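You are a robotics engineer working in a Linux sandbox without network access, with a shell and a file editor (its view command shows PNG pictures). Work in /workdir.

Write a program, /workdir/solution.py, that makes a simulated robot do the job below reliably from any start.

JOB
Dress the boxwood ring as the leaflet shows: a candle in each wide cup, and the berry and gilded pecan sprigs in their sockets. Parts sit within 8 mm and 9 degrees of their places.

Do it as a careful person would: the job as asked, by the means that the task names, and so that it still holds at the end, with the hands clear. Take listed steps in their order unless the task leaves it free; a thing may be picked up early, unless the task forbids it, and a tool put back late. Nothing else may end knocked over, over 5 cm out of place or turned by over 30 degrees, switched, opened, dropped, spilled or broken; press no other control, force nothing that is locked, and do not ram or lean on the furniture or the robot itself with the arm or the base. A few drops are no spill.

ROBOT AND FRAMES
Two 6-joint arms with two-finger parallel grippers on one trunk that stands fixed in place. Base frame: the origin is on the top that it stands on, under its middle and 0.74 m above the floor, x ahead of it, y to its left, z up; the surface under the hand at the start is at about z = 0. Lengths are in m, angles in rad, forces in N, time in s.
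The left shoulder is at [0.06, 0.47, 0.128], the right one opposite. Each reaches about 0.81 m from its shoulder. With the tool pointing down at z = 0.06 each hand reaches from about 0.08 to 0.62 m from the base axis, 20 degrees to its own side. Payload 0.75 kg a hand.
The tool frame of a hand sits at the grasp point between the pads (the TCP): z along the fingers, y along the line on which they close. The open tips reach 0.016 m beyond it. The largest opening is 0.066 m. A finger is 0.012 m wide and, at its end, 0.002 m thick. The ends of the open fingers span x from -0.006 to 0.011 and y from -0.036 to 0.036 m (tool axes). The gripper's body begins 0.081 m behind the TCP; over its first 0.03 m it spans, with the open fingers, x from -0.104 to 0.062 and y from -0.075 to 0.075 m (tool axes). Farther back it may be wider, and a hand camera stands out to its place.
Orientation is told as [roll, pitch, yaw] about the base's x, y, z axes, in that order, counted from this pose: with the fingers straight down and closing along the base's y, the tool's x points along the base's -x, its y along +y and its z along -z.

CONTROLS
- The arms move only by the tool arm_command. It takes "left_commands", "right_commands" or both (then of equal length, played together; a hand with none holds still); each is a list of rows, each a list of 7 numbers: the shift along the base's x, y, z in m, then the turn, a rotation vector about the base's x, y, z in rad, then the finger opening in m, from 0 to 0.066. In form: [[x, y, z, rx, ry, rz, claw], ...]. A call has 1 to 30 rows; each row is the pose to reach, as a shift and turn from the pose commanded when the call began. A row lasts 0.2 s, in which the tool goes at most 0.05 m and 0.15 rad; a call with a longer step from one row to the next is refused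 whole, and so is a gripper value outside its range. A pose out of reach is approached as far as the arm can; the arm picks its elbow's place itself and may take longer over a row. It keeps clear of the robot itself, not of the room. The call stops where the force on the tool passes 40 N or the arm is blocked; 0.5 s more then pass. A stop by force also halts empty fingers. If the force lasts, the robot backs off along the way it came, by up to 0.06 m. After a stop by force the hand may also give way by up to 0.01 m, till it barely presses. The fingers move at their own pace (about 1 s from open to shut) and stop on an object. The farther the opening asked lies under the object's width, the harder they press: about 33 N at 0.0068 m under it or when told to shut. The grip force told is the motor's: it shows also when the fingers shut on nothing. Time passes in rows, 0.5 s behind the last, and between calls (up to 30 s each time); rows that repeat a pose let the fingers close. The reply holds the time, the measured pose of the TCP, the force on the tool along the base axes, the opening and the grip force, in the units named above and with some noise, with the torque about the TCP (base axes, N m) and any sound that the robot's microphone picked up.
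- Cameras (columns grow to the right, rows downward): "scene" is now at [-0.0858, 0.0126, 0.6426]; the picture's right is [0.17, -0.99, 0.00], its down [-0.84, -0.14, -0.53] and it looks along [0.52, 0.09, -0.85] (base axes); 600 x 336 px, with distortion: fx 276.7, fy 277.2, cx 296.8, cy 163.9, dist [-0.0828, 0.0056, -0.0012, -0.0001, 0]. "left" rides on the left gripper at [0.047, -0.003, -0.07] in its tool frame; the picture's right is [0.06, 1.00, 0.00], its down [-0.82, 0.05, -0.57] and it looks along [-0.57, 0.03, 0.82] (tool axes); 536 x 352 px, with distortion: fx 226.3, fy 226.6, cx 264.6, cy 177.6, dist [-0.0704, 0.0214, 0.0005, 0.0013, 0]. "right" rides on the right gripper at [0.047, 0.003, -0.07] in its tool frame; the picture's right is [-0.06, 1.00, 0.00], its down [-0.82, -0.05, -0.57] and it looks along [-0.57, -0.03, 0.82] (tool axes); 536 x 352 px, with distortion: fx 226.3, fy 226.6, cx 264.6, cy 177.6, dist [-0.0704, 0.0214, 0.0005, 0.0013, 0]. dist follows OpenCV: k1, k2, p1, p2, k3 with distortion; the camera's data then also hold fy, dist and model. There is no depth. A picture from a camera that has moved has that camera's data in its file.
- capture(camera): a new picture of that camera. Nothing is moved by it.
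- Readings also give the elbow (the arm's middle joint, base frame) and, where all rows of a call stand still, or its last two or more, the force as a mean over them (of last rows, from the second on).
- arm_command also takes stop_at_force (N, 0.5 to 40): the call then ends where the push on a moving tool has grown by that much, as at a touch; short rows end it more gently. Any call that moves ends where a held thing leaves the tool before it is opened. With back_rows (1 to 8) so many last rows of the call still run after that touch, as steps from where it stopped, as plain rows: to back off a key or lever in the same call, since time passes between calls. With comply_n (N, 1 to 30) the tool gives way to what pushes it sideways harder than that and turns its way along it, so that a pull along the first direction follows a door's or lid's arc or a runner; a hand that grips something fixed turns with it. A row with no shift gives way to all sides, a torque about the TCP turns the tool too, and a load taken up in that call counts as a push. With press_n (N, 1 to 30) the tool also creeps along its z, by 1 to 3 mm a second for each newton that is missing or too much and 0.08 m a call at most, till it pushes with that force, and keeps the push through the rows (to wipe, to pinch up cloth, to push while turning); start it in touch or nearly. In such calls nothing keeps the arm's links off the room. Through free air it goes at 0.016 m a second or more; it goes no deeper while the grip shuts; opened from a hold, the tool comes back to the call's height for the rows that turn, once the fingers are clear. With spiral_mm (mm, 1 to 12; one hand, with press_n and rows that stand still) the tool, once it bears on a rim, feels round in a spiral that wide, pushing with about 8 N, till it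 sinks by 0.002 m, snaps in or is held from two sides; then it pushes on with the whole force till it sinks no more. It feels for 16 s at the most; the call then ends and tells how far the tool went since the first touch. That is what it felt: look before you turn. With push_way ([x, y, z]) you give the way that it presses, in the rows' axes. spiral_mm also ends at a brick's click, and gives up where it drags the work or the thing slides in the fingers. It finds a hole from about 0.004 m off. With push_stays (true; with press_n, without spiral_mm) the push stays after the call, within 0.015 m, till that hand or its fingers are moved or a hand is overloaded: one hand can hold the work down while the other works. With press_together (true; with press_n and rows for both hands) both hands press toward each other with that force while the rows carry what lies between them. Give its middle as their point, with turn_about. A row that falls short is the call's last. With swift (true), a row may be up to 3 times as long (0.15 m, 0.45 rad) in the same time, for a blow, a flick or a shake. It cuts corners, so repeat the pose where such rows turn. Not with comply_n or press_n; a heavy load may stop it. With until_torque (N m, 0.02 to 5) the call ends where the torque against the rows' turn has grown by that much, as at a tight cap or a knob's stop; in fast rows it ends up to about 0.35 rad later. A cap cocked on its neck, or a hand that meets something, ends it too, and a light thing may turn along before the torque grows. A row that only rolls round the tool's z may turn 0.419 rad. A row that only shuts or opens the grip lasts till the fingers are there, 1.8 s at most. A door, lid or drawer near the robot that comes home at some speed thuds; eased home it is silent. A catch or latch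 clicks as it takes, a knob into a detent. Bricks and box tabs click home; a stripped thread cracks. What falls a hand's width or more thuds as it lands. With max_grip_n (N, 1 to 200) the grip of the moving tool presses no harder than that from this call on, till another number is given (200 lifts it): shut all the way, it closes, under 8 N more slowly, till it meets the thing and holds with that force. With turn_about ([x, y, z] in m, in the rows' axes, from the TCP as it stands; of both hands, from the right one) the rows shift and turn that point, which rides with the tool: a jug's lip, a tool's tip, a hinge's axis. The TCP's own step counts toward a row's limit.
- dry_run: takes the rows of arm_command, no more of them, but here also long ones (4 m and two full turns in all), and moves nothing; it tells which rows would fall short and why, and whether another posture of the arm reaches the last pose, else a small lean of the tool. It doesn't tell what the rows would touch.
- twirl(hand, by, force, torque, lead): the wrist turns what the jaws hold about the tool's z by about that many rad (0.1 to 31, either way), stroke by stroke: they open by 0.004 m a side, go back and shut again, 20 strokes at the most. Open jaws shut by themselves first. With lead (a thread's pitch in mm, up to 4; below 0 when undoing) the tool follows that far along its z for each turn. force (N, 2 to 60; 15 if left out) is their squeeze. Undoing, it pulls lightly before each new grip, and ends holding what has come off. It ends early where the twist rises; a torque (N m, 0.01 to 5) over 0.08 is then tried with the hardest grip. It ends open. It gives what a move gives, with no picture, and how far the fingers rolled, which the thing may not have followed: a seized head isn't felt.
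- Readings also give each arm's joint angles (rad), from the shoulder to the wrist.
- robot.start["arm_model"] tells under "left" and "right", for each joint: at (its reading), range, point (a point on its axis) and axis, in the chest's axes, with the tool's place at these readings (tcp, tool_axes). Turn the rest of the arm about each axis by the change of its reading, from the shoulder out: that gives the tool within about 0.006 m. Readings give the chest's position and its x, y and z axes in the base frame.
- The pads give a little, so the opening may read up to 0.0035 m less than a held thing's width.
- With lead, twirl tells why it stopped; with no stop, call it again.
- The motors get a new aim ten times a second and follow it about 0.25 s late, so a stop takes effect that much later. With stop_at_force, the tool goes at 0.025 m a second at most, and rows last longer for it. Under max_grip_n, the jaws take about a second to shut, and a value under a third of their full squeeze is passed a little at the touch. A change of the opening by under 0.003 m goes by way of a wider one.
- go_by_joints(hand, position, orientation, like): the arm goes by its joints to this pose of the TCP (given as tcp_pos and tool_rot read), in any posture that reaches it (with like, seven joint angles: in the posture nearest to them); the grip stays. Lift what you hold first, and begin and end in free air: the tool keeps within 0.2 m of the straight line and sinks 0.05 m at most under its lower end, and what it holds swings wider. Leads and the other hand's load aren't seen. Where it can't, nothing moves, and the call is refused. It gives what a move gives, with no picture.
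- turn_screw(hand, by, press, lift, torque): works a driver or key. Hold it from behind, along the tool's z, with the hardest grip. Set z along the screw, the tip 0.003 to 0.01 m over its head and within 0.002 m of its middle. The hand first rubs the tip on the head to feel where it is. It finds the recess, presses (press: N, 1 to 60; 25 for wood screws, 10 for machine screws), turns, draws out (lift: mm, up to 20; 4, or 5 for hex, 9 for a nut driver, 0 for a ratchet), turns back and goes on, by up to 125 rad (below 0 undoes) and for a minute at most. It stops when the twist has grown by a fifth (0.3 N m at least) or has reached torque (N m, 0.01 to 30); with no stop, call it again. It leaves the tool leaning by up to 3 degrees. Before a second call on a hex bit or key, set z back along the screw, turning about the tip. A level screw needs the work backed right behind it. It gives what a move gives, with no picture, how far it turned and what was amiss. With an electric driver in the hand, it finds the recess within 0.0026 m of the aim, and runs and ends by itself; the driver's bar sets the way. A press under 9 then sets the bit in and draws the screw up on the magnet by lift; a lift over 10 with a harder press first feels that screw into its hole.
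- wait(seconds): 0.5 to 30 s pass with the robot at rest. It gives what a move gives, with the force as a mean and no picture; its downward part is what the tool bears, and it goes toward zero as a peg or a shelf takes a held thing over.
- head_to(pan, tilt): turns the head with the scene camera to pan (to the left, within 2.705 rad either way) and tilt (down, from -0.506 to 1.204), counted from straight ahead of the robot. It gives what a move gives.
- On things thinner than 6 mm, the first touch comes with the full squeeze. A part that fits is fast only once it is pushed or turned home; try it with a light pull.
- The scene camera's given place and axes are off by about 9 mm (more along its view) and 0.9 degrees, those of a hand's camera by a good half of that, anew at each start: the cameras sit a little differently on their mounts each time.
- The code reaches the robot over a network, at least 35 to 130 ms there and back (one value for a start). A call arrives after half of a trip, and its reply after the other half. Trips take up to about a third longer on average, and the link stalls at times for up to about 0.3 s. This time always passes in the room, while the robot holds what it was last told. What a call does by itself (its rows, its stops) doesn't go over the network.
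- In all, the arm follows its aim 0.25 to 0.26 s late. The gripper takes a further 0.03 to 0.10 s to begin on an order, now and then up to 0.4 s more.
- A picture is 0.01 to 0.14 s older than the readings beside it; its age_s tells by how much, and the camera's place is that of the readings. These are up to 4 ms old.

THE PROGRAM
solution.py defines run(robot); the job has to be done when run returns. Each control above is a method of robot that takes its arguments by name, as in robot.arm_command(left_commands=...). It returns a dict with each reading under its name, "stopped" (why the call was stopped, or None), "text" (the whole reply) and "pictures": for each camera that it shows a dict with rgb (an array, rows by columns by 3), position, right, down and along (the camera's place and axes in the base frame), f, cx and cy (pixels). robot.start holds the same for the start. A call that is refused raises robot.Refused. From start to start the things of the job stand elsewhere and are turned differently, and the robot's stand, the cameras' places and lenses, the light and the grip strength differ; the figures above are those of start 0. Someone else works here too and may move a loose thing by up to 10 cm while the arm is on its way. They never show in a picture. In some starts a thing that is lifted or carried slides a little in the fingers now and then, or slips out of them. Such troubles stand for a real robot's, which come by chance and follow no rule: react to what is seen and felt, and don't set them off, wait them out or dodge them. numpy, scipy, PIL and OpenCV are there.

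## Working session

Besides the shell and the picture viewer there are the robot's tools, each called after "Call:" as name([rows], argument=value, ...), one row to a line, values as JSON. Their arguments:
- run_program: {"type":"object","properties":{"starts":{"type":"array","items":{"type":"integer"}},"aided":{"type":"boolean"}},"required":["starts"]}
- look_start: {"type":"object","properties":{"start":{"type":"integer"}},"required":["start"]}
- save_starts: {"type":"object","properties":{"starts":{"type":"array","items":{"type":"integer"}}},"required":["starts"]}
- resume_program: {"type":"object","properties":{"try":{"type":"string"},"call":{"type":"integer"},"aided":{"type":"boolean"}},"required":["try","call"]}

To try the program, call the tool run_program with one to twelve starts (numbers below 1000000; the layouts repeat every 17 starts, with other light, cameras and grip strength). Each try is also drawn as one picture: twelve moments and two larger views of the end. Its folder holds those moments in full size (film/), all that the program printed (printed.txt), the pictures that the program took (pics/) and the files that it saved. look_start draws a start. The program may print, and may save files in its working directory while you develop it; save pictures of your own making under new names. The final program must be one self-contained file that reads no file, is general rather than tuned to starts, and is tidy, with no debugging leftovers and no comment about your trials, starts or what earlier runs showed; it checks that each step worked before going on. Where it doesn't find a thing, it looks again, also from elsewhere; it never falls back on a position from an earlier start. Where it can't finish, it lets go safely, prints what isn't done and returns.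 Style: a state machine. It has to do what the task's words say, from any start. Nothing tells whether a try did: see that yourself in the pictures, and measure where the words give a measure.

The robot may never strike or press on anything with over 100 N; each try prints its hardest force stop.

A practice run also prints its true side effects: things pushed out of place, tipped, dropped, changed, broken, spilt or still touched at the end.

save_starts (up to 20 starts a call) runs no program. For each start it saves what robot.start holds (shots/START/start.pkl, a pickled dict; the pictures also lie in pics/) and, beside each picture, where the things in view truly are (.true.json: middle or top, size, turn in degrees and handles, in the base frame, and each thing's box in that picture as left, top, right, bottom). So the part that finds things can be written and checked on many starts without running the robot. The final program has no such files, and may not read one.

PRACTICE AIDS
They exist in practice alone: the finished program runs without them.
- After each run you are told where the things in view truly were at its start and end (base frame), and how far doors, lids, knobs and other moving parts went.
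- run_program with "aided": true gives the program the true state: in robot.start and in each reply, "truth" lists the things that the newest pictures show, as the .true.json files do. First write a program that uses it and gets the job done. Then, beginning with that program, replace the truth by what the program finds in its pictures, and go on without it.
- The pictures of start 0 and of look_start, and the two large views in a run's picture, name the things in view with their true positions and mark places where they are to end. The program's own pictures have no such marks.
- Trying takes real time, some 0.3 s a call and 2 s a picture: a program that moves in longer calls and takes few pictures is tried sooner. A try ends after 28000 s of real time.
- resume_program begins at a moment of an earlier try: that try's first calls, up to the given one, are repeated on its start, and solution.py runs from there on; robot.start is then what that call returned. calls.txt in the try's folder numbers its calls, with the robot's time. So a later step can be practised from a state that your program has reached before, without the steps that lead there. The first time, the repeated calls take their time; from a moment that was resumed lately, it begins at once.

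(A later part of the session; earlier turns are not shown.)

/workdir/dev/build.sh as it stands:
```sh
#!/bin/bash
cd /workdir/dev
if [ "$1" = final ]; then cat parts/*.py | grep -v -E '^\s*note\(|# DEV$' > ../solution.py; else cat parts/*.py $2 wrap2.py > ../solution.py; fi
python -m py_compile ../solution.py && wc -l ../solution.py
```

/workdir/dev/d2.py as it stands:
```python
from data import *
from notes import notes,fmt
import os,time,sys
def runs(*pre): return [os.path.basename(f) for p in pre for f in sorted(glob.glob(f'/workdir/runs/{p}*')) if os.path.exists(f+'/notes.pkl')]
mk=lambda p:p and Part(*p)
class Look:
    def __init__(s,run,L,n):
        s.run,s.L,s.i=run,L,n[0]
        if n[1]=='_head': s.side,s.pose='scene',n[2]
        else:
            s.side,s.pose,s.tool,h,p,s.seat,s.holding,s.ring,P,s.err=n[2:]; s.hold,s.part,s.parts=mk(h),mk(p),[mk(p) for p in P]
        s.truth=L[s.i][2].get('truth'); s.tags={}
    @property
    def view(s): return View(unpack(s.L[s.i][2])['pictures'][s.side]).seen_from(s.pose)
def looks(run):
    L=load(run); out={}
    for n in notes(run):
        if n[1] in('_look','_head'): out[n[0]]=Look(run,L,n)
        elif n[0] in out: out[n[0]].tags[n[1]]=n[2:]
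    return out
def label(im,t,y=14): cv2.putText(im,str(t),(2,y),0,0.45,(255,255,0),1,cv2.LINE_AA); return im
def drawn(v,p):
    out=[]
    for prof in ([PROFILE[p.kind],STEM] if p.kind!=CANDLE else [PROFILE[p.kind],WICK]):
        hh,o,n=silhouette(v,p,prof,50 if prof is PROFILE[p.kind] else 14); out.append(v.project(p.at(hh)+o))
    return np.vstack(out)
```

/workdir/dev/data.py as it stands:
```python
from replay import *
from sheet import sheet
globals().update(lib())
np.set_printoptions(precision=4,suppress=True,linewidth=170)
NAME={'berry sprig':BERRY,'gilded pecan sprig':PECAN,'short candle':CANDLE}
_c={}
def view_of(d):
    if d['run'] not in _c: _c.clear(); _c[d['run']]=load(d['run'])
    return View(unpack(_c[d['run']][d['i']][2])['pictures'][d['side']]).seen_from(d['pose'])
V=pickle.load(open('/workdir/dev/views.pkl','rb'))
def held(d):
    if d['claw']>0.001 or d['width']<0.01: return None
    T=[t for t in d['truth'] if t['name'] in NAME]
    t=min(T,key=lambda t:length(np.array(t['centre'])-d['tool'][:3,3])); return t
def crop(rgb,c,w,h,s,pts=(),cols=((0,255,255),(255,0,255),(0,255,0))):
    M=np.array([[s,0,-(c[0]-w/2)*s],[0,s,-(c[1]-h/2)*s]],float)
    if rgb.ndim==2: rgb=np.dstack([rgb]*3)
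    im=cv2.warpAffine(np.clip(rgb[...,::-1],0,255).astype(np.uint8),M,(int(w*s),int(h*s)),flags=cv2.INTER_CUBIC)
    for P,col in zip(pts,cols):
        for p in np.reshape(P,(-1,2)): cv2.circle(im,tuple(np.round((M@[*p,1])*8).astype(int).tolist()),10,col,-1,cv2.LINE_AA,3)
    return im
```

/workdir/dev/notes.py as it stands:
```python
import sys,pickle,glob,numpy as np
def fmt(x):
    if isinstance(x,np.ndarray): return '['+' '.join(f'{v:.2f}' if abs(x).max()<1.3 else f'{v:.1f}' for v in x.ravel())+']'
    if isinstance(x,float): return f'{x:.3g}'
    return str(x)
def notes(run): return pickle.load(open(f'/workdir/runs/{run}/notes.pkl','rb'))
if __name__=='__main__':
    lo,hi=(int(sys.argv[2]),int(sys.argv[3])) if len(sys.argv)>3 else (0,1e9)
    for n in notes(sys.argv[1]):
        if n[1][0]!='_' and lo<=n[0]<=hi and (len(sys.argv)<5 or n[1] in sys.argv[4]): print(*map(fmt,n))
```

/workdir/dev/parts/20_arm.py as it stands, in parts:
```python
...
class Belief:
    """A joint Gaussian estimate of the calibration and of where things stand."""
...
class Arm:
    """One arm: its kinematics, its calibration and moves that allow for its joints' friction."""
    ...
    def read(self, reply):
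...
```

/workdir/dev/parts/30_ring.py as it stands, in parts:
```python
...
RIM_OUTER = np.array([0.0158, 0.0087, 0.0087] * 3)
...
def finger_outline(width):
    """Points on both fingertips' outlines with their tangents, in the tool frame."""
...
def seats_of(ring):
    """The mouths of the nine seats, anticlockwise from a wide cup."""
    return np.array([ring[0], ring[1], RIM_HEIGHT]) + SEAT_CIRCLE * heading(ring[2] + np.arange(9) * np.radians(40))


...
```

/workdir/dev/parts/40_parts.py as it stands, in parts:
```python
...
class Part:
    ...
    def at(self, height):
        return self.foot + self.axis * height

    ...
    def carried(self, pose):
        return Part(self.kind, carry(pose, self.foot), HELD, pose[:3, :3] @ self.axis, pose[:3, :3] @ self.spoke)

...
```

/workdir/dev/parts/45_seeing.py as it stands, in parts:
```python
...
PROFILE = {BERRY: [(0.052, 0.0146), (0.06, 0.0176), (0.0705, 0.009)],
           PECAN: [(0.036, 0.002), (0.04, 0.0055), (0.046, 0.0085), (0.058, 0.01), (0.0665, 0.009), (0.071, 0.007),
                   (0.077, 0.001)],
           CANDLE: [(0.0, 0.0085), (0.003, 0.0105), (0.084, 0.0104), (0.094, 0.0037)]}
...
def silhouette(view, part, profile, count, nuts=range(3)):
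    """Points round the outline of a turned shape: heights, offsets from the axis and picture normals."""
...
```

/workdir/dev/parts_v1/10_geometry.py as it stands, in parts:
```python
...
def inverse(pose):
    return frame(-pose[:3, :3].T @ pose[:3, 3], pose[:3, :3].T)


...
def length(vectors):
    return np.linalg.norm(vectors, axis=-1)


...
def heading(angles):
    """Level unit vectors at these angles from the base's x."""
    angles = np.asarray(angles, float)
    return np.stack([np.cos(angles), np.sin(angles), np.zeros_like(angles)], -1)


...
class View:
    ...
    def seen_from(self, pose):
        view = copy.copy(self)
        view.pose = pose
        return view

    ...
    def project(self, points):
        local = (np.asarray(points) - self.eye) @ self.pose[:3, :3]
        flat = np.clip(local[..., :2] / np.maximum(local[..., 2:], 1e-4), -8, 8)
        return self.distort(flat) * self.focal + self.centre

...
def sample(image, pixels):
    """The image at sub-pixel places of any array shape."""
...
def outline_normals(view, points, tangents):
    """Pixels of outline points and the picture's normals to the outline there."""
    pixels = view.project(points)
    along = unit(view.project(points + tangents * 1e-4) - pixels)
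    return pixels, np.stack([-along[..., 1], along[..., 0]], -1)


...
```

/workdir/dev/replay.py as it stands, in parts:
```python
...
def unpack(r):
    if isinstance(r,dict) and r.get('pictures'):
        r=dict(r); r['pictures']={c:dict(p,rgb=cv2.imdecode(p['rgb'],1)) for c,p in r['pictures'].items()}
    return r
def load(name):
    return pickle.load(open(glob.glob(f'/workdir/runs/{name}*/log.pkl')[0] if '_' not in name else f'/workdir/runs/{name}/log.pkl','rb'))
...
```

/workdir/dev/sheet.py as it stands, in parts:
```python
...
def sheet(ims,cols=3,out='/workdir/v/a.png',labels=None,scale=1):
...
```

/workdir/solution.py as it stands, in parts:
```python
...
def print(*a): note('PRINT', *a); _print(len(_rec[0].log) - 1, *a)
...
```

```bash
cd /workdir/dev; ls ../runs/019_start2046; python notes.py 019_start2046 190 260 hold,mouth,ins,ver,PRINT,plan; cat > t13.py <<'E'
from d2 import *
ims=[]
for r,lo,hi in eval(sys.argv[1]):
    K=looks(r)
    for i in [i for i in K if lo<=i<=hi]:
        l=K[i]; v=l.view
        if l.side=='scene': ims.append(label(crop(v.rgb,(300,190),180,260,1.4),i)); continue
        p=l.hold.carried(l.tool) if l.holding else l.part
        m=seats_of(l.ring)[l.seat]+heading(np.linspace(0,6.28,16))*RIM_OUTER[l.seat]
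        ims.append(label(crop(v.rgb,(265,130),180,260,1.4,[drawn(v,p)[::2],v.project(m)]),f'{r[9:]} {i}'))
sheet(ims,6)
E
python t13.py "[('019_start2046',192,214),('019_start2046',226,244)]"
```

```text
calls.txt
film
film.png
log.pkl
notes.pkl
pics
printed.txt
solution.py
195 hold [0.7 -1.8 -1.0] [-1.8 0.4] [-0.04 0.59] [0.13 0.65]
197 hold [8.8 1.1 -2.2] [-8.6 -0.1] [-0.27 0.54] [0.21 0.72]
197 mouth [-0.50 -1.20 0.00] 0.84740514
200 hold [4.1 -3.4 -1.8] [-4.4 3.8] [-0.22 0.52] [0.15 0.73]
200 mouth [-1.5 -0.8 0.0] 0.81721234
202 ins 0.011 [-0.02 0.28 -0.69] [0.8 0.0 2.2] (0, 0)
204 ins 0.005 [0.16 0.53 -0.77] [1.2 0.2 2.4] (0, 0)
206 ins -0.001 [0.6 0.9 3.5] [-2.8 -1.7 6.4] (0, 0)
210 ver 8 [-13.4 4.0 -1.7] [0.28 0.28]
210 PRINT verify: the gilded pecan sprig does not stand in its seat
215 plan 8 48.3 0.52 57 [43.3 40.7]
217 plan 8 48.3 0.52 57 [44.0 40.7]
228 hold [1.4 2.3 0.5] [-1.5 -1.7] [0.04 0.85] [0.63 0.97]
230 hold [-2.1 -2.0 0.6] [1.7 1.7] [0.29 0.94] [0.38 1.00]
230 mouth [9.3 14.2 0.0] 0.25042966
232 hold [-0.22 -0.13 0.01] [0.33 0.06] [0.65 0.88] [0.66 0.92]
232 mouth [-19.4 12.1 0.0] 0.19589414
234 hold [-0.01 0.07 -0.10] [-0.33 -0.17] [0.66 0.93] [0.66 0.95]
234 mouth [17.0 -23.6 0.0] 0.16643672
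234 PRINT carry_over: the seat is not in view
240 hold [-1.5 -1.9 0.8] [0.63 0.56] [0.22 0.82] [0.49 0.93]
240 mouth [9.3 14.9 0.0] 0.2729953
242 hold [0.21 0.48 -0.41] [-0.06 0.11] [0.61 0.93] [0.65 0.93]
242 mouth [-11.0 3.0 0.0] 0.21007445
244 hold [-0.02 0.33 0.08] [0.59 -0.26] [0.58 0.98] [0.63 0.98]
244 mouth [2.3 19.1 0.0] 0.18868047
247 hold [2.7 2.4 -0.1] [-3.6 -1.7] [0.03 0.92] [0.42 0.83]
247 mouth [11.8 2.0 0.0] 0.12591825
250 ins 0.011 [1.02 0.23 0.54] [1.6 1.0 2.8] (0, 0)
252 ins 0.005 [0.40 0.53 0.63] [1.5 0.9 2.7] (0, 0)
254 ins -0.001 [0.3 0.9 2.0] [1.1 0.7 4.8] (0, 0)
258 ver 8 [1.8 -2.1 1.0] [0.96 0.96]
```

View /workdir/v/a.png

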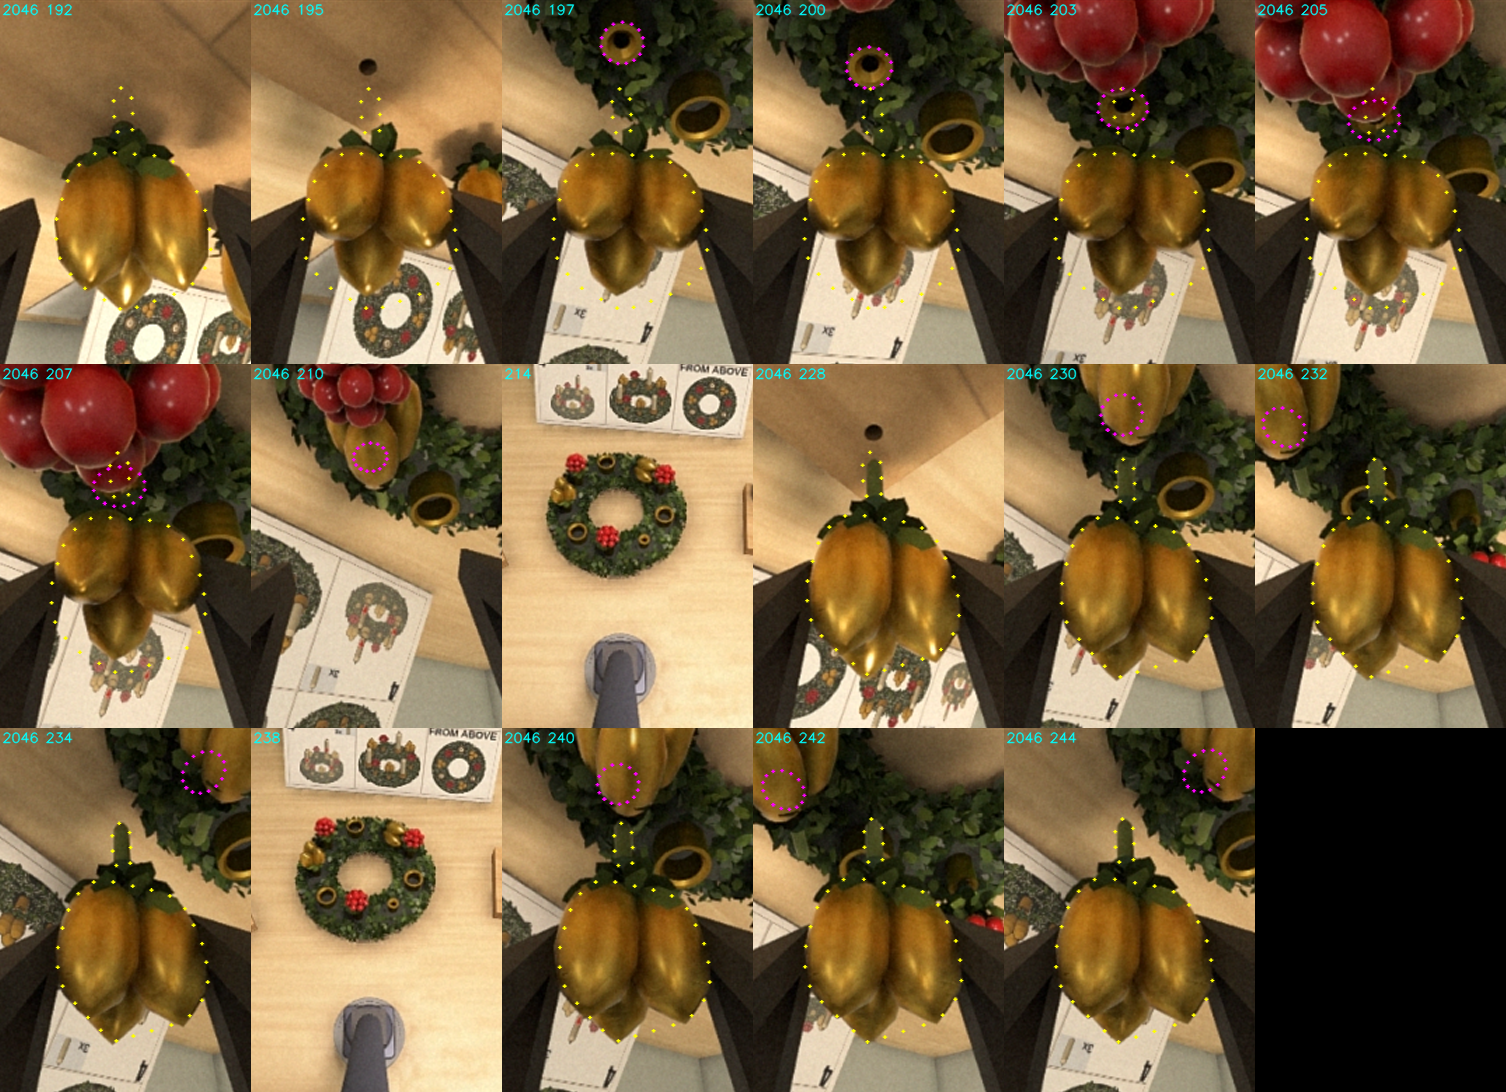

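```bash
cd /workdir/dev; sed -n 190,198p ../runs/019_start2046/calls.txt | cut -c1-200; python - <<'E'
from replay import *
L=load('019_start2046')
for i in range(190,198):
    n,kw,r=L[i]; print(i,n,r.get('time_s'),r.get('right_tcp_pos'),r.get('right_width'),r.get('right_gripper_force'),r.get('right_ft_force'))
src='''
def run(robot):
    def show(tag,r):
        T=robot.capture(camera="right")["truth"]
        print(tag,r["time_s"],r["right_tcp_pos"],r["right_width"],[(t["centre"],t["tilt"],t["yaw"]) for t in T if "pecan" in t["name"] and abs(t["centre"][1]+0.322)<0.03])
    show("start",robot.start)
    show("grip",robot.arm_command(**%r))
    show("lift",robot.arm_command(**%r))
    show("wait",robot.wait(seconds=2))
'''%(L[193][1],L[194][1])
open('../solution.py','w').write(src)
E
```

```text
190 242.4 s capture
191 245.0 s arm_command
192 245.1 s capture
193 247.7 s arm_command
194 249.6 s arm_command
195 249.7 s capture
196 255.1 s arm_command
197 255.2 s capture
198 258.0 s arm_command
190 capture None None None None None
191 arm_command 245.0 [0.2767, -0.3221, 0.0731] 0.0555 0.1 [0.9, 0.0, 2.4]
192 capture None None None None None
193 arm_command 247.7 [0.2756, -0.321, 0.0722] 0.0387 28.4 [1.0, 0.8, 2.7]
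194 arm_command 249.6 [0.276, -0.321, 0.1071] 0.0394 27.7 [1.2, -1.2, -4.0]
195 capture None None None None None
196 arm_command 255.1 [0.3425, -0.0294, 0.1393] 0.0394 27.4 [0.3, 1.3, 2.2]
197 capture None None None None None
```

Call:
resume_program(try="019_start2046", call=192, aided=true)

```text
start 2046: the program ran to its end; ended at 251 s after 7 calls; force stops 0; side effects: ring gilt is still touched; picture: runs/020_start2046/film.png
truly, at the start (base frame, m): boxwood ring middle [0.27, 0.007, 0.023], turned -78.0 degrees; berry sprig middle [0.215, -0.238, 0.046], turned -98.0 degrees; berry sprig middle [0.206, -0.312, 0.046], turned -98.0 degrees; berry sprig middle [0.196, -0.385, 0.046], turned -98.0 degrees; gilded pecan sprig middle [0.289, -0.248, 0.046], turned -98.0 degrees; gilded pecan sprig middle [0.279, -0.322, 0.046], turned -98.0 degrees; gilded pecan sprig middle [0.269, -0.395, 0.046], turned -98.0 degrees; short candle middle [0.122, 0.352, 0.055], turned -61.0 degrees; short candle middle [0.155, 0.293, 0.055], turned -61.0 degrees; short candle middle [0.187, 0.233, 0.055], turned -61.0 degrees; sprig block middle [0.242, -0.317, 0.013], turned -98.0 degrees; candle ring leaflet middle [0.558, -0.046, 0.133], turned -96.0 degrees; candle block middle [0.155, 0.293, 0.013], turned -61.0 degrees
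truly, at the end (base frame, m): boxwood ring middle [0.27, 0.007, 0.023], turned -78.0 degrees; berry sprig middle [0.323, 0.075, 0.064], turned -103.0 degrees; berry sprig middle [0.186, 0.019, 0.064], turned -3.0 degrees; berry sprig middle [0.303, -0.071, 0.064], turned 33.0 degrees; gilded pecan sprig middle [0.288, -0.249, 0.046], turned -98.0 degrees; gilded pecan sprig middle [0.287, -0.318, 0.074], turned -99.0 degrees; gilded pecan sprig middle [0.266, 0.092, 0.064], turned -103.0 degrees; short candle middle [0.122, 0.352, 0.055], turned -61.0 degrees; short candle middle [0.155, 0.293, 0.055], turned -61.0 degrees; short candle middle [0.187, 0.233, 0.055], turned -61.0 degrees; sprig block middle [0.242, -0.317, 0.013], turned -98.0 degrees; candle block middle [0.155, 0.293, 0.013], turned -61.0 degrees; candle ring leaflet middle [0.558, -0.046, 0.133], turned -96.0 degrees
start 245.1 [0.2768, -0.3218, 0.073] 0.0555 [([0.278, -0.322, 0.046], 0, -98.0)]
grip 246.5 [0.2757, -0.3209, 0.0725] 0.0387 [([0.278, -0.322, 0.046], 1, -98.0)]
lift 248.6 [0.2757, -0.3212, 0.1069] 0.0392 [([0.286, -0.319, 0.074], 25, -99.0)]
wait 251.2 [0.276, -0.3212, 0.1076] 0.0392 [([0.287, -0.318, 0.074], 25, -99.0)]
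```

```bash
cd /workdir/dev; cat > ../solution.py <<'E'
def run(robot):
    def show(tag,r):
        T=robot.capture(camera="right")["truth"]
        print(tag,r["time_s"],r["right_tcp_pos"],r["right_width"],r["right_gripper_force"],r["right_ft_force"],[(t["centre"],t["tilt"]) for t in T if "pecan" in t["name"] and abs(t["centre"][1]+0.322)<0.03])
    show("back",robot.arm_command(right_commands=[[-0.004,-0.003,-0.001,0,0,0,0.056]]*2))
    show("grip",robot.arm_command(right_commands=[[0]*7]*2))
    for k in range(7):
        show("lift",robot.arm_command(right_commands=[[0,0,0.007,0,0,0,0]]))
E
```

```text
(no output)
```

Call:
resume_program(try="019_start2046", call=192, aided=true)

```text
start 2046: the program ran to its end; ended at 254 s after 18 calls; force stops 0; side effects: ring gilt is still touched; picture: runs/021_start2046/film.png
truly, at the start (base frame, m): boxwood ring middle [0.27, 0.007, 0.023], turned -78.0 degrees; berry sprig middle [0.215, -0.238, 0.046], turned -98.0 degrees; berry sprig middle [0.206, -0.312, 0.046], turned -98.0 degrees; berry sprig middle [0.196, -0.385, 0.046], turned -98.0 degrees; gilded pecan sprig middle [0.289, -0.248, 0.046], turned -98.0 degrees; gilded pecan sprig middle [0.279, -0.322, 0.046], turned -98.0 degrees; gilded pecan sprig middle [0.269, -0.395, 0.046], turned -98.0 degrees; short candle middle [0.122, 0.352, 0.055], turned -61.0 degrees; short candle middle [0.155, 0.293, 0.055], turned -61.0 degrees; short candle middle [0.187, 0.233, 0.055], turned -61.0 degrees; sprig block middle [0.242, -0.317, 0.013], turned -98.0 degrees; candle ring leaflet middle [0.558, -0.046, 0.133], turned -96.0 degrees; candle block middle [0.155, 0.293, 0.013], turned -61.0 degrees
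truly, at the end (base frame, m): boxwood ring middle [0.27, 0.007, 0.023], turned -78.0 degrees; berry sprig middle [0.323, 0.075, 0.064], turned -103.0 degrees; berry sprig middle [0.186, 0.019, 0.064], turned -3.0 degrees; berry sprig middle [0.303, -0.071, 0.064], turned 33.0 degrees; gilded pecan sprig middle [0.287, -0.251, 0.046], turned -99.0 degrees; gilded pecan sprig middle [0.275, -0.324, 0.089], turned -97.0 degrees; gilded pecan sprig middle [0.266, 0.092, 0.064], turned -103.0 degrees; short candle middle [0.122, 0.352, 0.055], turned -61.0 degrees; short candle middle [0.155, 0.293, 0.055], turned -61.0 degrees; short candle middle [0.187, 0.233, 0.055], turned -61.0 degrees; sprig block middle [0.239, -0.318, 0.013], turned -99.0 degrees; candle block middle [0.155, 0.293, 0.013], turned -61.0 degrees; candle ring leaflet middle [0.558, -0.046, 0.133], turned -96.0 degrees
back 246.1 [0.2731, -0.324, 0.0709] 0.0555 0.0 [3.4, 3.2, -0.4] [([0.278, -0.322, 0.046], 0)]
grip 247.5 [0.2709, -0.3234, 0.0699] 0.0384 28.2 [0.7, 1.8, 1.6] [([0.278, -0.322, 0.046], 1)]
lift 248.4 [0.268, -0.3259, 0.0718] 0.0384 27.8 [0.9, 1.3, -4.0] [([0.275, -0.324, 0.048], 1)]
lift 249.2 [0.2677, -0.3258, 0.0785] 0.0384 27.8 [0.5, 0.6, -3.9] [([0.274, -0.324, 0.055], 1)]
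lift 250.1 [0.2677, -0.326, 0.0851] 0.0384 28.4 [1.0, 0.9, -4.1] [([0.275, -0.324, 0.061], 1)]
lift 251.0 [0.2676, -0.3263, 0.0915] 0.0384 27.7 [1.3, 0.2, -3.1] [([0.274, -0.325, 0.068], 1)]
lift 251.8 [0.2675, -0.3262, 0.0984] 0.0384 27.7 [0.8, -0.1, -3.2] [([0.274, -0.325, 0.075], 1)]
lift 252.7 [0.2677, -0.3261, 0.1055] 0.0384 28.4 [-0.3, 0.0, -3.9] [([0.275, -0.324, 0.082], 1)]
lift 253.6 [0.2682, -0.3257, 0.1129] 0.0384 27.4 [-0.1, -0.6, -3.7] [([0.275, -0.324, 0.089], 1)]
```

```bash
cd /workdir/dev; sed -i '/show("back"/d' ../solution.py
```

```text
(no output)
```

Call:
resume_program(try="019_start2046", call=192, aided=true)

```text
start 2046: the program ran to its end; ended at 253 s after 16 calls; force stops 0; side effects: ring gilt is still touched; picture: runs/022_start2046/film.png
truly, at the start (base frame, m): boxwood ring middle [0.27, 0.007, 0.023], turned -78.0 degrees; berry sprig middle [0.215, -0.238, 0.046], turned -98.0 degrees; berry sprig middle [0.206, -0.312, 0.046], turned -98.0 degrees; berry sprig middle [0.196, -0.385, 0.046], turned -98.0 degrees; gilded pecan sprig middle [0.289, -0.248, 0.046], turned -98.0 degrees; gilded pecan sprig middle [0.279, -0.322, 0.046], turned -98.0 degrees; gilded pecan sprig middle [0.269, -0.395, 0.046], turned -98.0 degrees; short candle middle [0.122, 0.352, 0.055], turned -61.0 degrees; short candle middle [0.155, 0.293, 0.055], turned -61.0 degrees; short candle middle [0.187, 0.233, 0.055], turned -61.0 degrees; sprig block middle [0.242, -0.317, 0.013], turned -98.0 degrees; candle ring leaflet middle [0.558, -0.046, 0.133], turned -96.0 degrees; candle block middle [0.155, 0.293, 0.013], turned -61.0 degrees
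truly, at the end (base frame, m): boxwood ring middle [0.27, 0.007, 0.023], turned -78.0 degrees; berry sprig middle [0.323, 0.075, 0.064], turned -103.0 degrees; berry sprig middle [0.186, 0.019, 0.064], turned -3.0 degrees; berry sprig middle [0.303, -0.071, 0.064], turned 33.0 degrees; gilded pecan sprig middle [0.287, -0.251, 0.046], turned -98.0 degrees; gilded pecan sprig middle [0.275, -0.326, 0.087], turned -99.0 degrees; gilded pecan sprig middle [0.266, 0.092, 0.064], turned -103.0 degrees; short candle middle [0.122, 0.352, 0.055], turned -61.0 degrees; short candle middle [0.155, 0.293, 0.055], turned -61.0 degrees; short candle middle [0.187, 0.233, 0.055], turned -61.0 degrees; sprig block middle [0.24, -0.319, 0.013], turned -99.0 degrees; candle block middle [0.155, 0.293, 0.013], turned -61.0 degrees; candle ring leaflet middle [0.558, -0.046, 0.133], turned -96.0 degrees
grip 246.4 [0.2756, -0.3208, 0.0725] 0.0387 28.1 [-1.1, 0.1, 2.3] [([0.278, -0.322, 0.046], 1)]
lift 247.3 [0.2721, -0.3231, 0.0733] 0.0387 28.2 [1.5, 1.2, -4.0] [([0.275, -0.325, 0.047], 2)]
lift 248.2 [0.2715, -0.3234, 0.0794] 0.0387 28.3 [1.7, 1.5, -4.2] [([0.274, -0.325, 0.053], 2)]
lift 249.0 [0.2715, -0.3233, 0.086] 0.0387 27.7 [0.0, 0.2, -3.6] [([0.274, -0.325, 0.06], 2)]
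lift 249.9 [0.2712, -0.3234, 0.0926] 0.0387 28.4 [0.5, 1.2, -4.0] [([0.274, -0.325, 0.066], 2)]
lift 250.7 [0.2719, -0.324, 0.0995] 0.0387 27.7 [1.6, -0.1, -3.1] [([0.275, -0.326, 0.073], 2)]
lift 251.6 [0.2725, -0.3239, 0.1064] 0.0387 27.9 [-0.4, -0.7, -3.3] [([0.275, -0.326, 0.08], 2)]
lift 252.4 [0.2726, -0.3239, 0.1136] 0.0387 27.8 [0.0, -0.9, -3.5] [([0.275, -0.326, 0.087], 2)]
```

```bash
cd /workdir/dev; ./build.sh dev; cat > t25.py <<'E'
from d2 import *
import collections
def texture(view):
    g=np.log(view.rgb.sum(2)+40); return cv2.GaussianBlur(g,(0,0),1.5)-cv2.GaussianBlur(g,(0,0),6)
def mask(view,part):
    h,o,_=silhouette(view,part,PROFILE[part.kind],40); px=view.project(part.at(h)+o); px=px.mean(0)+0.8*(px-px.mean(0))
    return cv2.fillConvexPoly(np.zeros(view.rgb.shape[:2],np.uint8),px.astype(np.int32),1)>0
E=collections.defaultdict(list)
for r in runs(*sys.argv[1:]):
    K=list(looks(r).values())
    for a,l in zip(K,K[1:]):
        if 'hold' in a.tags and 'hold' in l.tags:
            v=l.view; m=mask(v,l.hold.carried(l.tool)); c=np.corrcoef(texture(a.view)[m],texture(v)[m])[0,1]
            d,ax,b,s=l.tags['hold']; E[l.hold.kind].append((c,r[:3]+r[9:],l.i,length(d),*b,*s))
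pickle.dump(E,open('ncc.pkl','wb'))
for k,e in E.items():
    e.sort(); print(k,len(e),np.percentile([x[0] for x in e],[5,25,50,75]))
    for x in e[:7]: print('  ncc',*[fmt(float(y)) if not isinstance(y,str) else y for y in x])
    for x in sorted(e,key=lambda x:x[4])[:9]: print('  low',*[fmt(float(y)) if not isinstance(y,str) else y for y in x])
    print('  stem after',np.percentile([x[6] for x in e],[0,2,5,10,25,50]),'head',np.percentile([x[7] for x in e],[0,2,5,10,25,50]))
E
python t25.py 016 018 019
```

```text
1446 ../solution.py
berry sprig 206 [0.4348 0.849  0.9565 0.9919]
  ncc 0.157 0181032 125 3.78 -0.064 0.559 0.379 0.758
  ncc 0.165 0166 135 5.65 -0.102 0.434 0.593 0.628
  ncc 0.173 0181029 120 3.02 0.143 0.605 0.63 0.771
  ncc 0.197 0192067 138 2.4 0.203 0.75 0.574 0.769
  ncc 0.299 0192046 61 1.65 0.366 0.771 0.453 0.826
  ncc 0.312 0192063 93 4.37 -0.278 0.804 0.756 0.828
  ncc 0.32 0192063 128 2.59 0.315 0.718 0.551 0.773
  low 0.312 0192063 93 4.37 -0.278 0.804 0.756 0.828
  low 0.165 0166 135 5.65 -0.102 0.434 0.593 0.628
  low 0.157 0181032 125 3.78 -0.064 0.559 0.379 0.758
  low 0.173 0181029 120 3.02 0.143 0.605 0.63 0.771
  low 0.992 0192046 64 1.15 0.186 0.768 0.38 0.823
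  low 0.197 0192067 138 2.4 0.203 0.75 0.574 0.769
  low 0.352 0163 116 4.24 0.216 0.75 0.748 0.851
  low 0.995 0163 73 0.226 0.262 0.801 0.274 0.809
  low 0.721 0168 128 1.48 0.271 0.818 0.354 0.857
  stem after [0.2736 0.3403 0.3922 0.4255 0.4848 0.5664] head [0.6275 0.7549 0.7659 0.7803 0.805  0.8191]
gilded pecan sprig 326 [0.4319 0.7699 0.9509 0.9876]
  ncc 0.0665 0192084 211 7.54 -0.183 0.604 0.501 0.697
  ncc 0.121 0181030 242 0.355 0.499 0.88 0.554 0.904
  ncc 0.122 0192101 213 0.666 0.406 0.911 0.417 0.962
  ncc 0.134 01816 254 0.761 0.44 0.873 0.451 0.95
  ncc 0.158 0192050 184 1.44 0.415 0.919 0.488 0.94
  ncc 0.19 0192050 220 1.39 0.365 0.752 0.397 0.865
  ncc 0.243 0192101 178 0.602 0.475 0.851 0.519 0.925
  low 0.727 0192046 197 9.12 -0.265 0.539 0.211 0.718
  low 0.955 0192046 200 5.65 -0.219 0.515 0.15 0.732
  low 0.0665 0192084 211 7.54 -0.183 0.604 0.501 0.697
  low 0.346 0181032 158 3.45 -0.148 0.67 0.546 0.974
  low 0.941 0192046 247 3.62 0.0348 0.92 0.419 0.829
  low 0.303 0192067 173 4.16 0.0397 0.678 0.358 0.869
  low 0.897 0163 295 2.9 0.0544 0.725 0.751 0.768
  low 0.958 0192067 176 4.16 0.0658 0.68 0.505 0.867
  low 0.798 01611 150 0.43 0.183 0.756 0.209 0.786
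  stem after [0.1501 0.3023 0.3779 0.4387 0.5101 0.6061] head [0.5476 0.5655 0.5815 0.7162 0.7569 0.8103]
candle 178 [0.273  0.538  0.7075 0.8908]
  ncc -0.55 0166 406 2.91 0.361 0.434 0.444 0.516
  ncc -0.483 0181030 478 3.53 0.302 0.352 0.467 0.507
  ncc -0.468 0181026 394 6.4 0.274 0.34 0.399 0.497
  ncc -0.395 01610 515 2.69 0.36 0.439 0.584 0.624
  ncc -0.328 0192063 382 3.41 0.4 0.473 0.665 0.744
  ncc 0.12 01813 616 0.491 0.523 0.637 0.662 0.749
  ncc 0.163 0166 319 4.17 0.302 0.303 0.674 0.765
  low 0.893 0181030 519 2.64 0.185 0.206 0.363 0.398
  low 0.764 0181030 526 2.85 0.193 0.206 0.428 0.434
  low -0.468 0181026 394 6.4 0.274 0.34 0.399 0.497
  low 0.574 0181026 445 3.64 0.278 0.294 0.437 0.539
  low 0.636 0181026 396 5.06 0.283 0.341 0.434 0.513
  low 0.582 0181026 469 2.67 0.283 0.338 0.403 0.468
  low 0.893 0181030 482 3.77 0.286 0.338 0.478 0.525
  low 0.601 0181026 420 5.75 0.296 0.347 0.409 0.491
  low -0.483 0181030 478 3.53 0.302 0.352 0.467 0.507
  stem after [0.3631 0.4193 0.4683 0.592  0.6434 0.6827] head [0.3976 0.481  0.5239 0.6506 0.7313 0.764 ]
```

```bash
cd /workdir/dev; cat > t26.py <<'E'
from d2 import *
ims=[]
for r,i in eval(sys.argv[1]):
    r=r[:3]+'_start'+r[3:]; K=looks(r); l=K[i]; a=K[max(k for k in K if k<i)]
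    for x in (a,l):
        v=x.view; p=l.hold.carried(x.tool)
        ims.append(label(crop(v.rgb,(265,130),150,220,1.25,[drawn(v,p)[::2]]),f'{r[9:]} {x.i}'))
sheet(ims,8)
E
python t26.py "[('0181032',125),('0166',135),('0181029',120),('0192067',138),('0192063',93),('0192063',128),('0192084',211),('0181032',158),('0192067',173),('0192050',220),('0192063',382),('0166',319)]"
```

```text
(no output)
```

View /workdir/v/a.png

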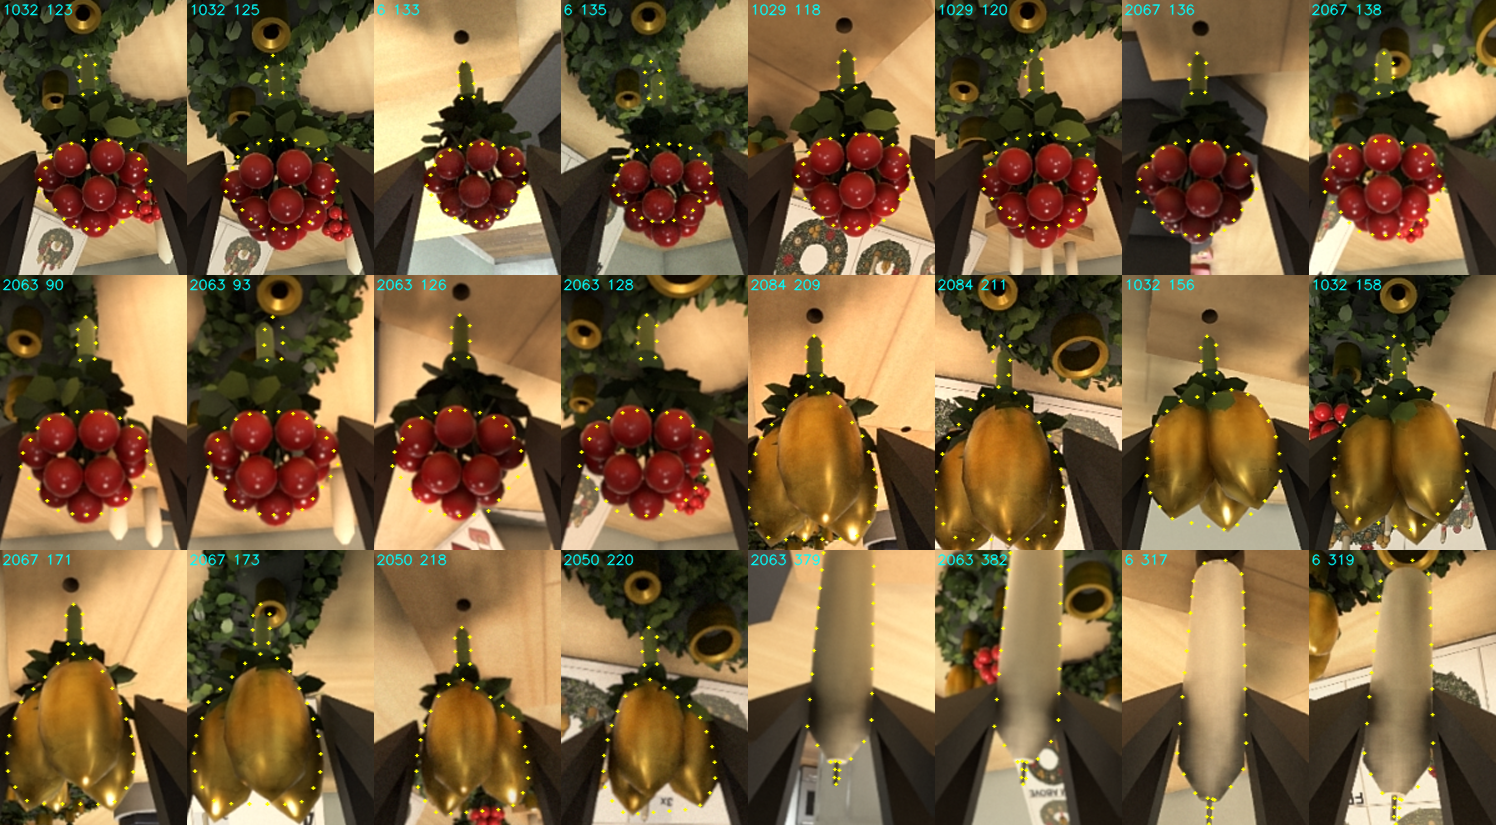

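```bash
cd /workdir/dev; cat > t27.py <<'E'
from d2 import *
for r,i in [('0181032',125),('0166',135),('0181029',120),('0192067',138),('0192063',93),('0192063',128),('0192084',211),('0181032',158),('0192067',173),('0192050',220),('0192063',382),('0166',319),('0192045',0),('01815',0)]:
    r=r[:3]+'_start'+r[3:]; K=looks(r); L=load(r)
    ages=[L[k][2]['pictures'][K[k].side]['age_s'] for k in K]
    s=''
    if i:
        l=K[i]; a=K[max(k for k in K if k<i)]
        P=lambda k:L[k][2]['pictures'][l.side]
        arm=Arm(type('R',(),dict(start=unpack(L[0][2]))),l.side,Belief())
        def drift(k): arm.read(L[k-1][2]); return (inverse(arm.told@arm.mount)@[*P(k)['position'],1])[:3]*1e3
        s=(P(a.i)['age_s'],P(i)['age_s'],drift(a.i).round(1),drift(i).round(1))
    print(r,np.percentile(ages,[0,50,100]).round(3),*s)
E
python t27.py
```

```text
018_start1032 [0.104 0.122 0.139] 0.132 0.12 [-0.3  0.1  1. ] [-0.3  0.2  0.8]
016_start6 [0.071 0.088 0.108] 0.087 0.091 [-0.4  0.8  1.4] [0.6 0.6 0.7]
018_start1029 [0.016 0.03  0.049] 0.045 0.03 [-0.2 -0.1  0.5] [-0.7 -0.   0.6]
019_start2067 [0.012 0.03  0.046] 0.012 0.029 [-0.5  0.5  0.4] [0.7 0.2 0.1]
019_start2063 [0.019 0.036 0.053] 0.022 0.025 [-0.   0.1  0.2] [ 0.3 -0.5 -0. ]
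019_start2063 [0.019 0.036 0.053] 0.037 0.047 [0.5 0.2 0.4] [-0.4 -0.7  0.6]
019_start2084 [0.104 0.122 0.137] 0.115 0.115 [-1.1  0.7  0.6] [0.3 0.1 0.6]
018_start1032 [0.104 0.122 0.139] 0.12 0.132 [0.1 0.  0.2] [-0.1 -0.   0. ]
019_start2067 [0.012 0.03  0.046] 0.044 0.026 [0.7 0.8 0.4] [-0.1 -0.  -0.4]
019_start2050 [0.015 0.032 0.048] 0.037 0.031 [0.1 0.7 1.2] [0.6 0.4 1.1]
019_start2063 [0.019 0.036 0.053] 0.052 0.034 [-0.5  0.7  0.8] [-0.1  0.4  0.7]
016_start6 [0.071 0.088 0.108] 0.093 0.094 [-0.4  0.7  0.4] [-0.1 -0.2  0.7]
019_start2045 [0.076 0.094 0.111]
018_start15 [0.017 0.034 0.053]
```

```bash
cd /workdir/dev; cat > t28.py <<'E'
from d2 import *
def fshift(l):
    w=[x[2] for x in l.L[:l.i] if isinstance(x[2],dict) and 'left_width' in x[2]][-1][l.side+'_width']
    v=l.view; P,T=finger_outline(w); px,n=outline_normals(v.seen_from(inverse(l.tool)@l.pose),P,T)
    g=np.arange(-16,16.1,0.5); S=np.stack(np.meshgrid(g,g),-1).reshape(-1,1,2); sh=np.log(v.rgb.mean(2)+20)
    c=np.clip(sample(sh,px+S+n)-sample(sh,px+S-n),-0.5,0.8).mean(1); return S[c.argmax(),0],c.max()
if __name__=='__main__':
  for r in runs(*sys.argv[1:]):
    K=looks(r); print(r,' '.join(f'{i}:{s[0]:.0f},{s[1]:.0f}' for i,l in K.items() if l.side!='scene' and i>10 for s,c in [fshift(l)] if c>0.15))
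E
python t28.py 019_start2084 019_start2063 019_start2045
```

```text
019_start2084 12:0,0 14:0,0 16:0,0 18:0,0 20:-0,0 22:0,0 26:0,0 28:0,0 30:0,0 32:0,0 34:0,0 36:0,0 46:0,0 48:0,0 50:0,0 52:0,0 57:0,0 59:-0,0 62:-0,0 70:-0,0 73:0,0 78:0,0 80:0,0 82:0,-0 85:0,0 93:0,0 96:0,0 98:0,0 100:0,0 104:0,0 106:0,0 109:0,0 112:0,0 114:0,0 116:0,0 119:0,0 127:0,1 132:0,0 134:0,1 136:1,2 139:0,1 141:-0,0 144:-0,1 147:0,0 149:0,0 151:-0,0 154:0,1 162:0,0 164:0,0 166:0,0 168:0,0 174:0,0 176:0,0 179:0,0 184:-0,0 186:0,1 188:0,1 191:0,0 199:0,0 202:0,0 204:0,0 206:0,0 209:0,0 211:0,0 214:0,0 219:0,0 221:0,0 223:-0,0 226:0,0 233:-0,1 235:0,0 237:0,0 239:0,0 244:-0,1 246:-0,0 249:-0,0 253:-0,0 255:0,1 257:0,1 260:-0,0 268:0,0 270:0,0 272:0,0 274:0,0 279:0,0 281:0,0 284:0,0 290:0,0 292:0,0 294:0,0 297:0,0 305:0,0 308:0,0 310:0,0 312:0,0 316:0,0 318:0,0 321:0,0 324:-0,0 326:0,0 328:0,0 331:0,0 375:0,0 438:0,0 440:0,0 442:0,0 447:0,0 450:-0,0 453:0,-2 458:0,0 460:0,-3 462:0,1 465:0,0
019_start2063 12:0,0 14:0,0 16:0,0 18:0,0 20:0,0 22:0,0 26:0,0 28:0,0 30:0,0 32:0,0 34:0,0 36:0,0 46:0,0 48:0,0 50:0,0 52:0,0 55:0,0 57:0,0 60:0,0 63:0,0 65:0,0 67:0,0 70:0,0 78:0,0 80:0,0 82:0,0 84:0,0 88:0,0 90:0,0 93:0,0 98:0,0 100:0,0 102:0,0 105:0,0 113:0,0 117:0,0 119:0,0 121:0,0 126:0,0 128:0,0 132:0,0 139:0,0 142:0,0 149:0,0 151:0,0 153:0,1 156:0,0 163:0,0 165:0,0 167:0,0 169:0,0 173:-0,0 175:0,0 178:0,0 181:0,0 183:0,0 185:0,0 188:0,0 195:0,0 197:0,0 199:0,0 201:0,0 206:0,0 208:0,0 211:0,0 219:0,0 221:0,0 223:0,0 226:0,0 233:-0,0 235:0,0 237:0,0 239:0,0 247:0,0 249:0,0 252:0,0 255:0,0 257:0,0 259:0,0 262:0,0 269:0,0 271:0,0 273:0,0 275:0,0 279:-0,0 281:0,0 284:0,0 290:0,0 292:0,0 294:0,0 297:0,0 304:0,0 306:0,0 308:0,0 310:0,0 316:0,0 318:0,0 321:-0,0 324:-0,0 326:-0,0 332:-0,0 334:-0,0 336:-0,0 339:0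,0 350:0,0 371:0,0 373:0,0 375:0,0 379:0,0 382:-0,0 385:0,0 389:-4,-14 391:9,4 396:0,0
019_start2045 12:0,0 14:0,0 16:0,0 18:0,0 20:0,0 22:0,-0 26:0,0 28:0,0 30:0,0 32:0,0 34:0,0 36:0,0 45:0,0 47:0,0 49:0,0 51:0,0 55:0,0 57:0,0 60:0,0 68:0,0 70:0,0 72:0,0 75:0,0 82:0,0 84:0,0 86:0,0 88:0,0 93:0,0 95:0,0 98:0,0 101:0,0 103:0,0 105:0,0 108:0,0 115:0,0 117:0,0 119:0,0 121:0,0 126:0,0 128:0,0 132:0,1 138:0,0 140:0,0 142:0,0 145:0,0 152:0,0 154:0,0 156:0,0 158:0,0 164:0,0 166:0,0 169:0,0 172:0,0 174:0,0 176:0,0 179:0,0 186:0,0 188:0,0 190:0,0 192:0,0 195:0,0 197:0,0 200:0,0 203:4,10 205:0,0 207:0,0 210:0,0 217:0,0 219:-0,1 221:0,0 223:0,0 231:-0,1 233:0,0 236:0,0 239:0,0 241:0,0 243:0,0 246:0,0 253:0,0 255:0,0 257:0,0 260:0,0 266:0,0 268:0,0 271:0,0 279:0,0 281:0,0 283:0,0 286:0,-0 293:0,0 295:0,0 297:0,0 300:0,0 304:0,0 306:0,0 310:0,0 315:0,0 317:0,0 319:0,0 322:0,0 329:-0,0 331:0,0 333:0,0 335:0,0 342:0,0 344:-8,14 347:-2,-14 352:0,1 354:0,1 356:0,1 359:0,0
```

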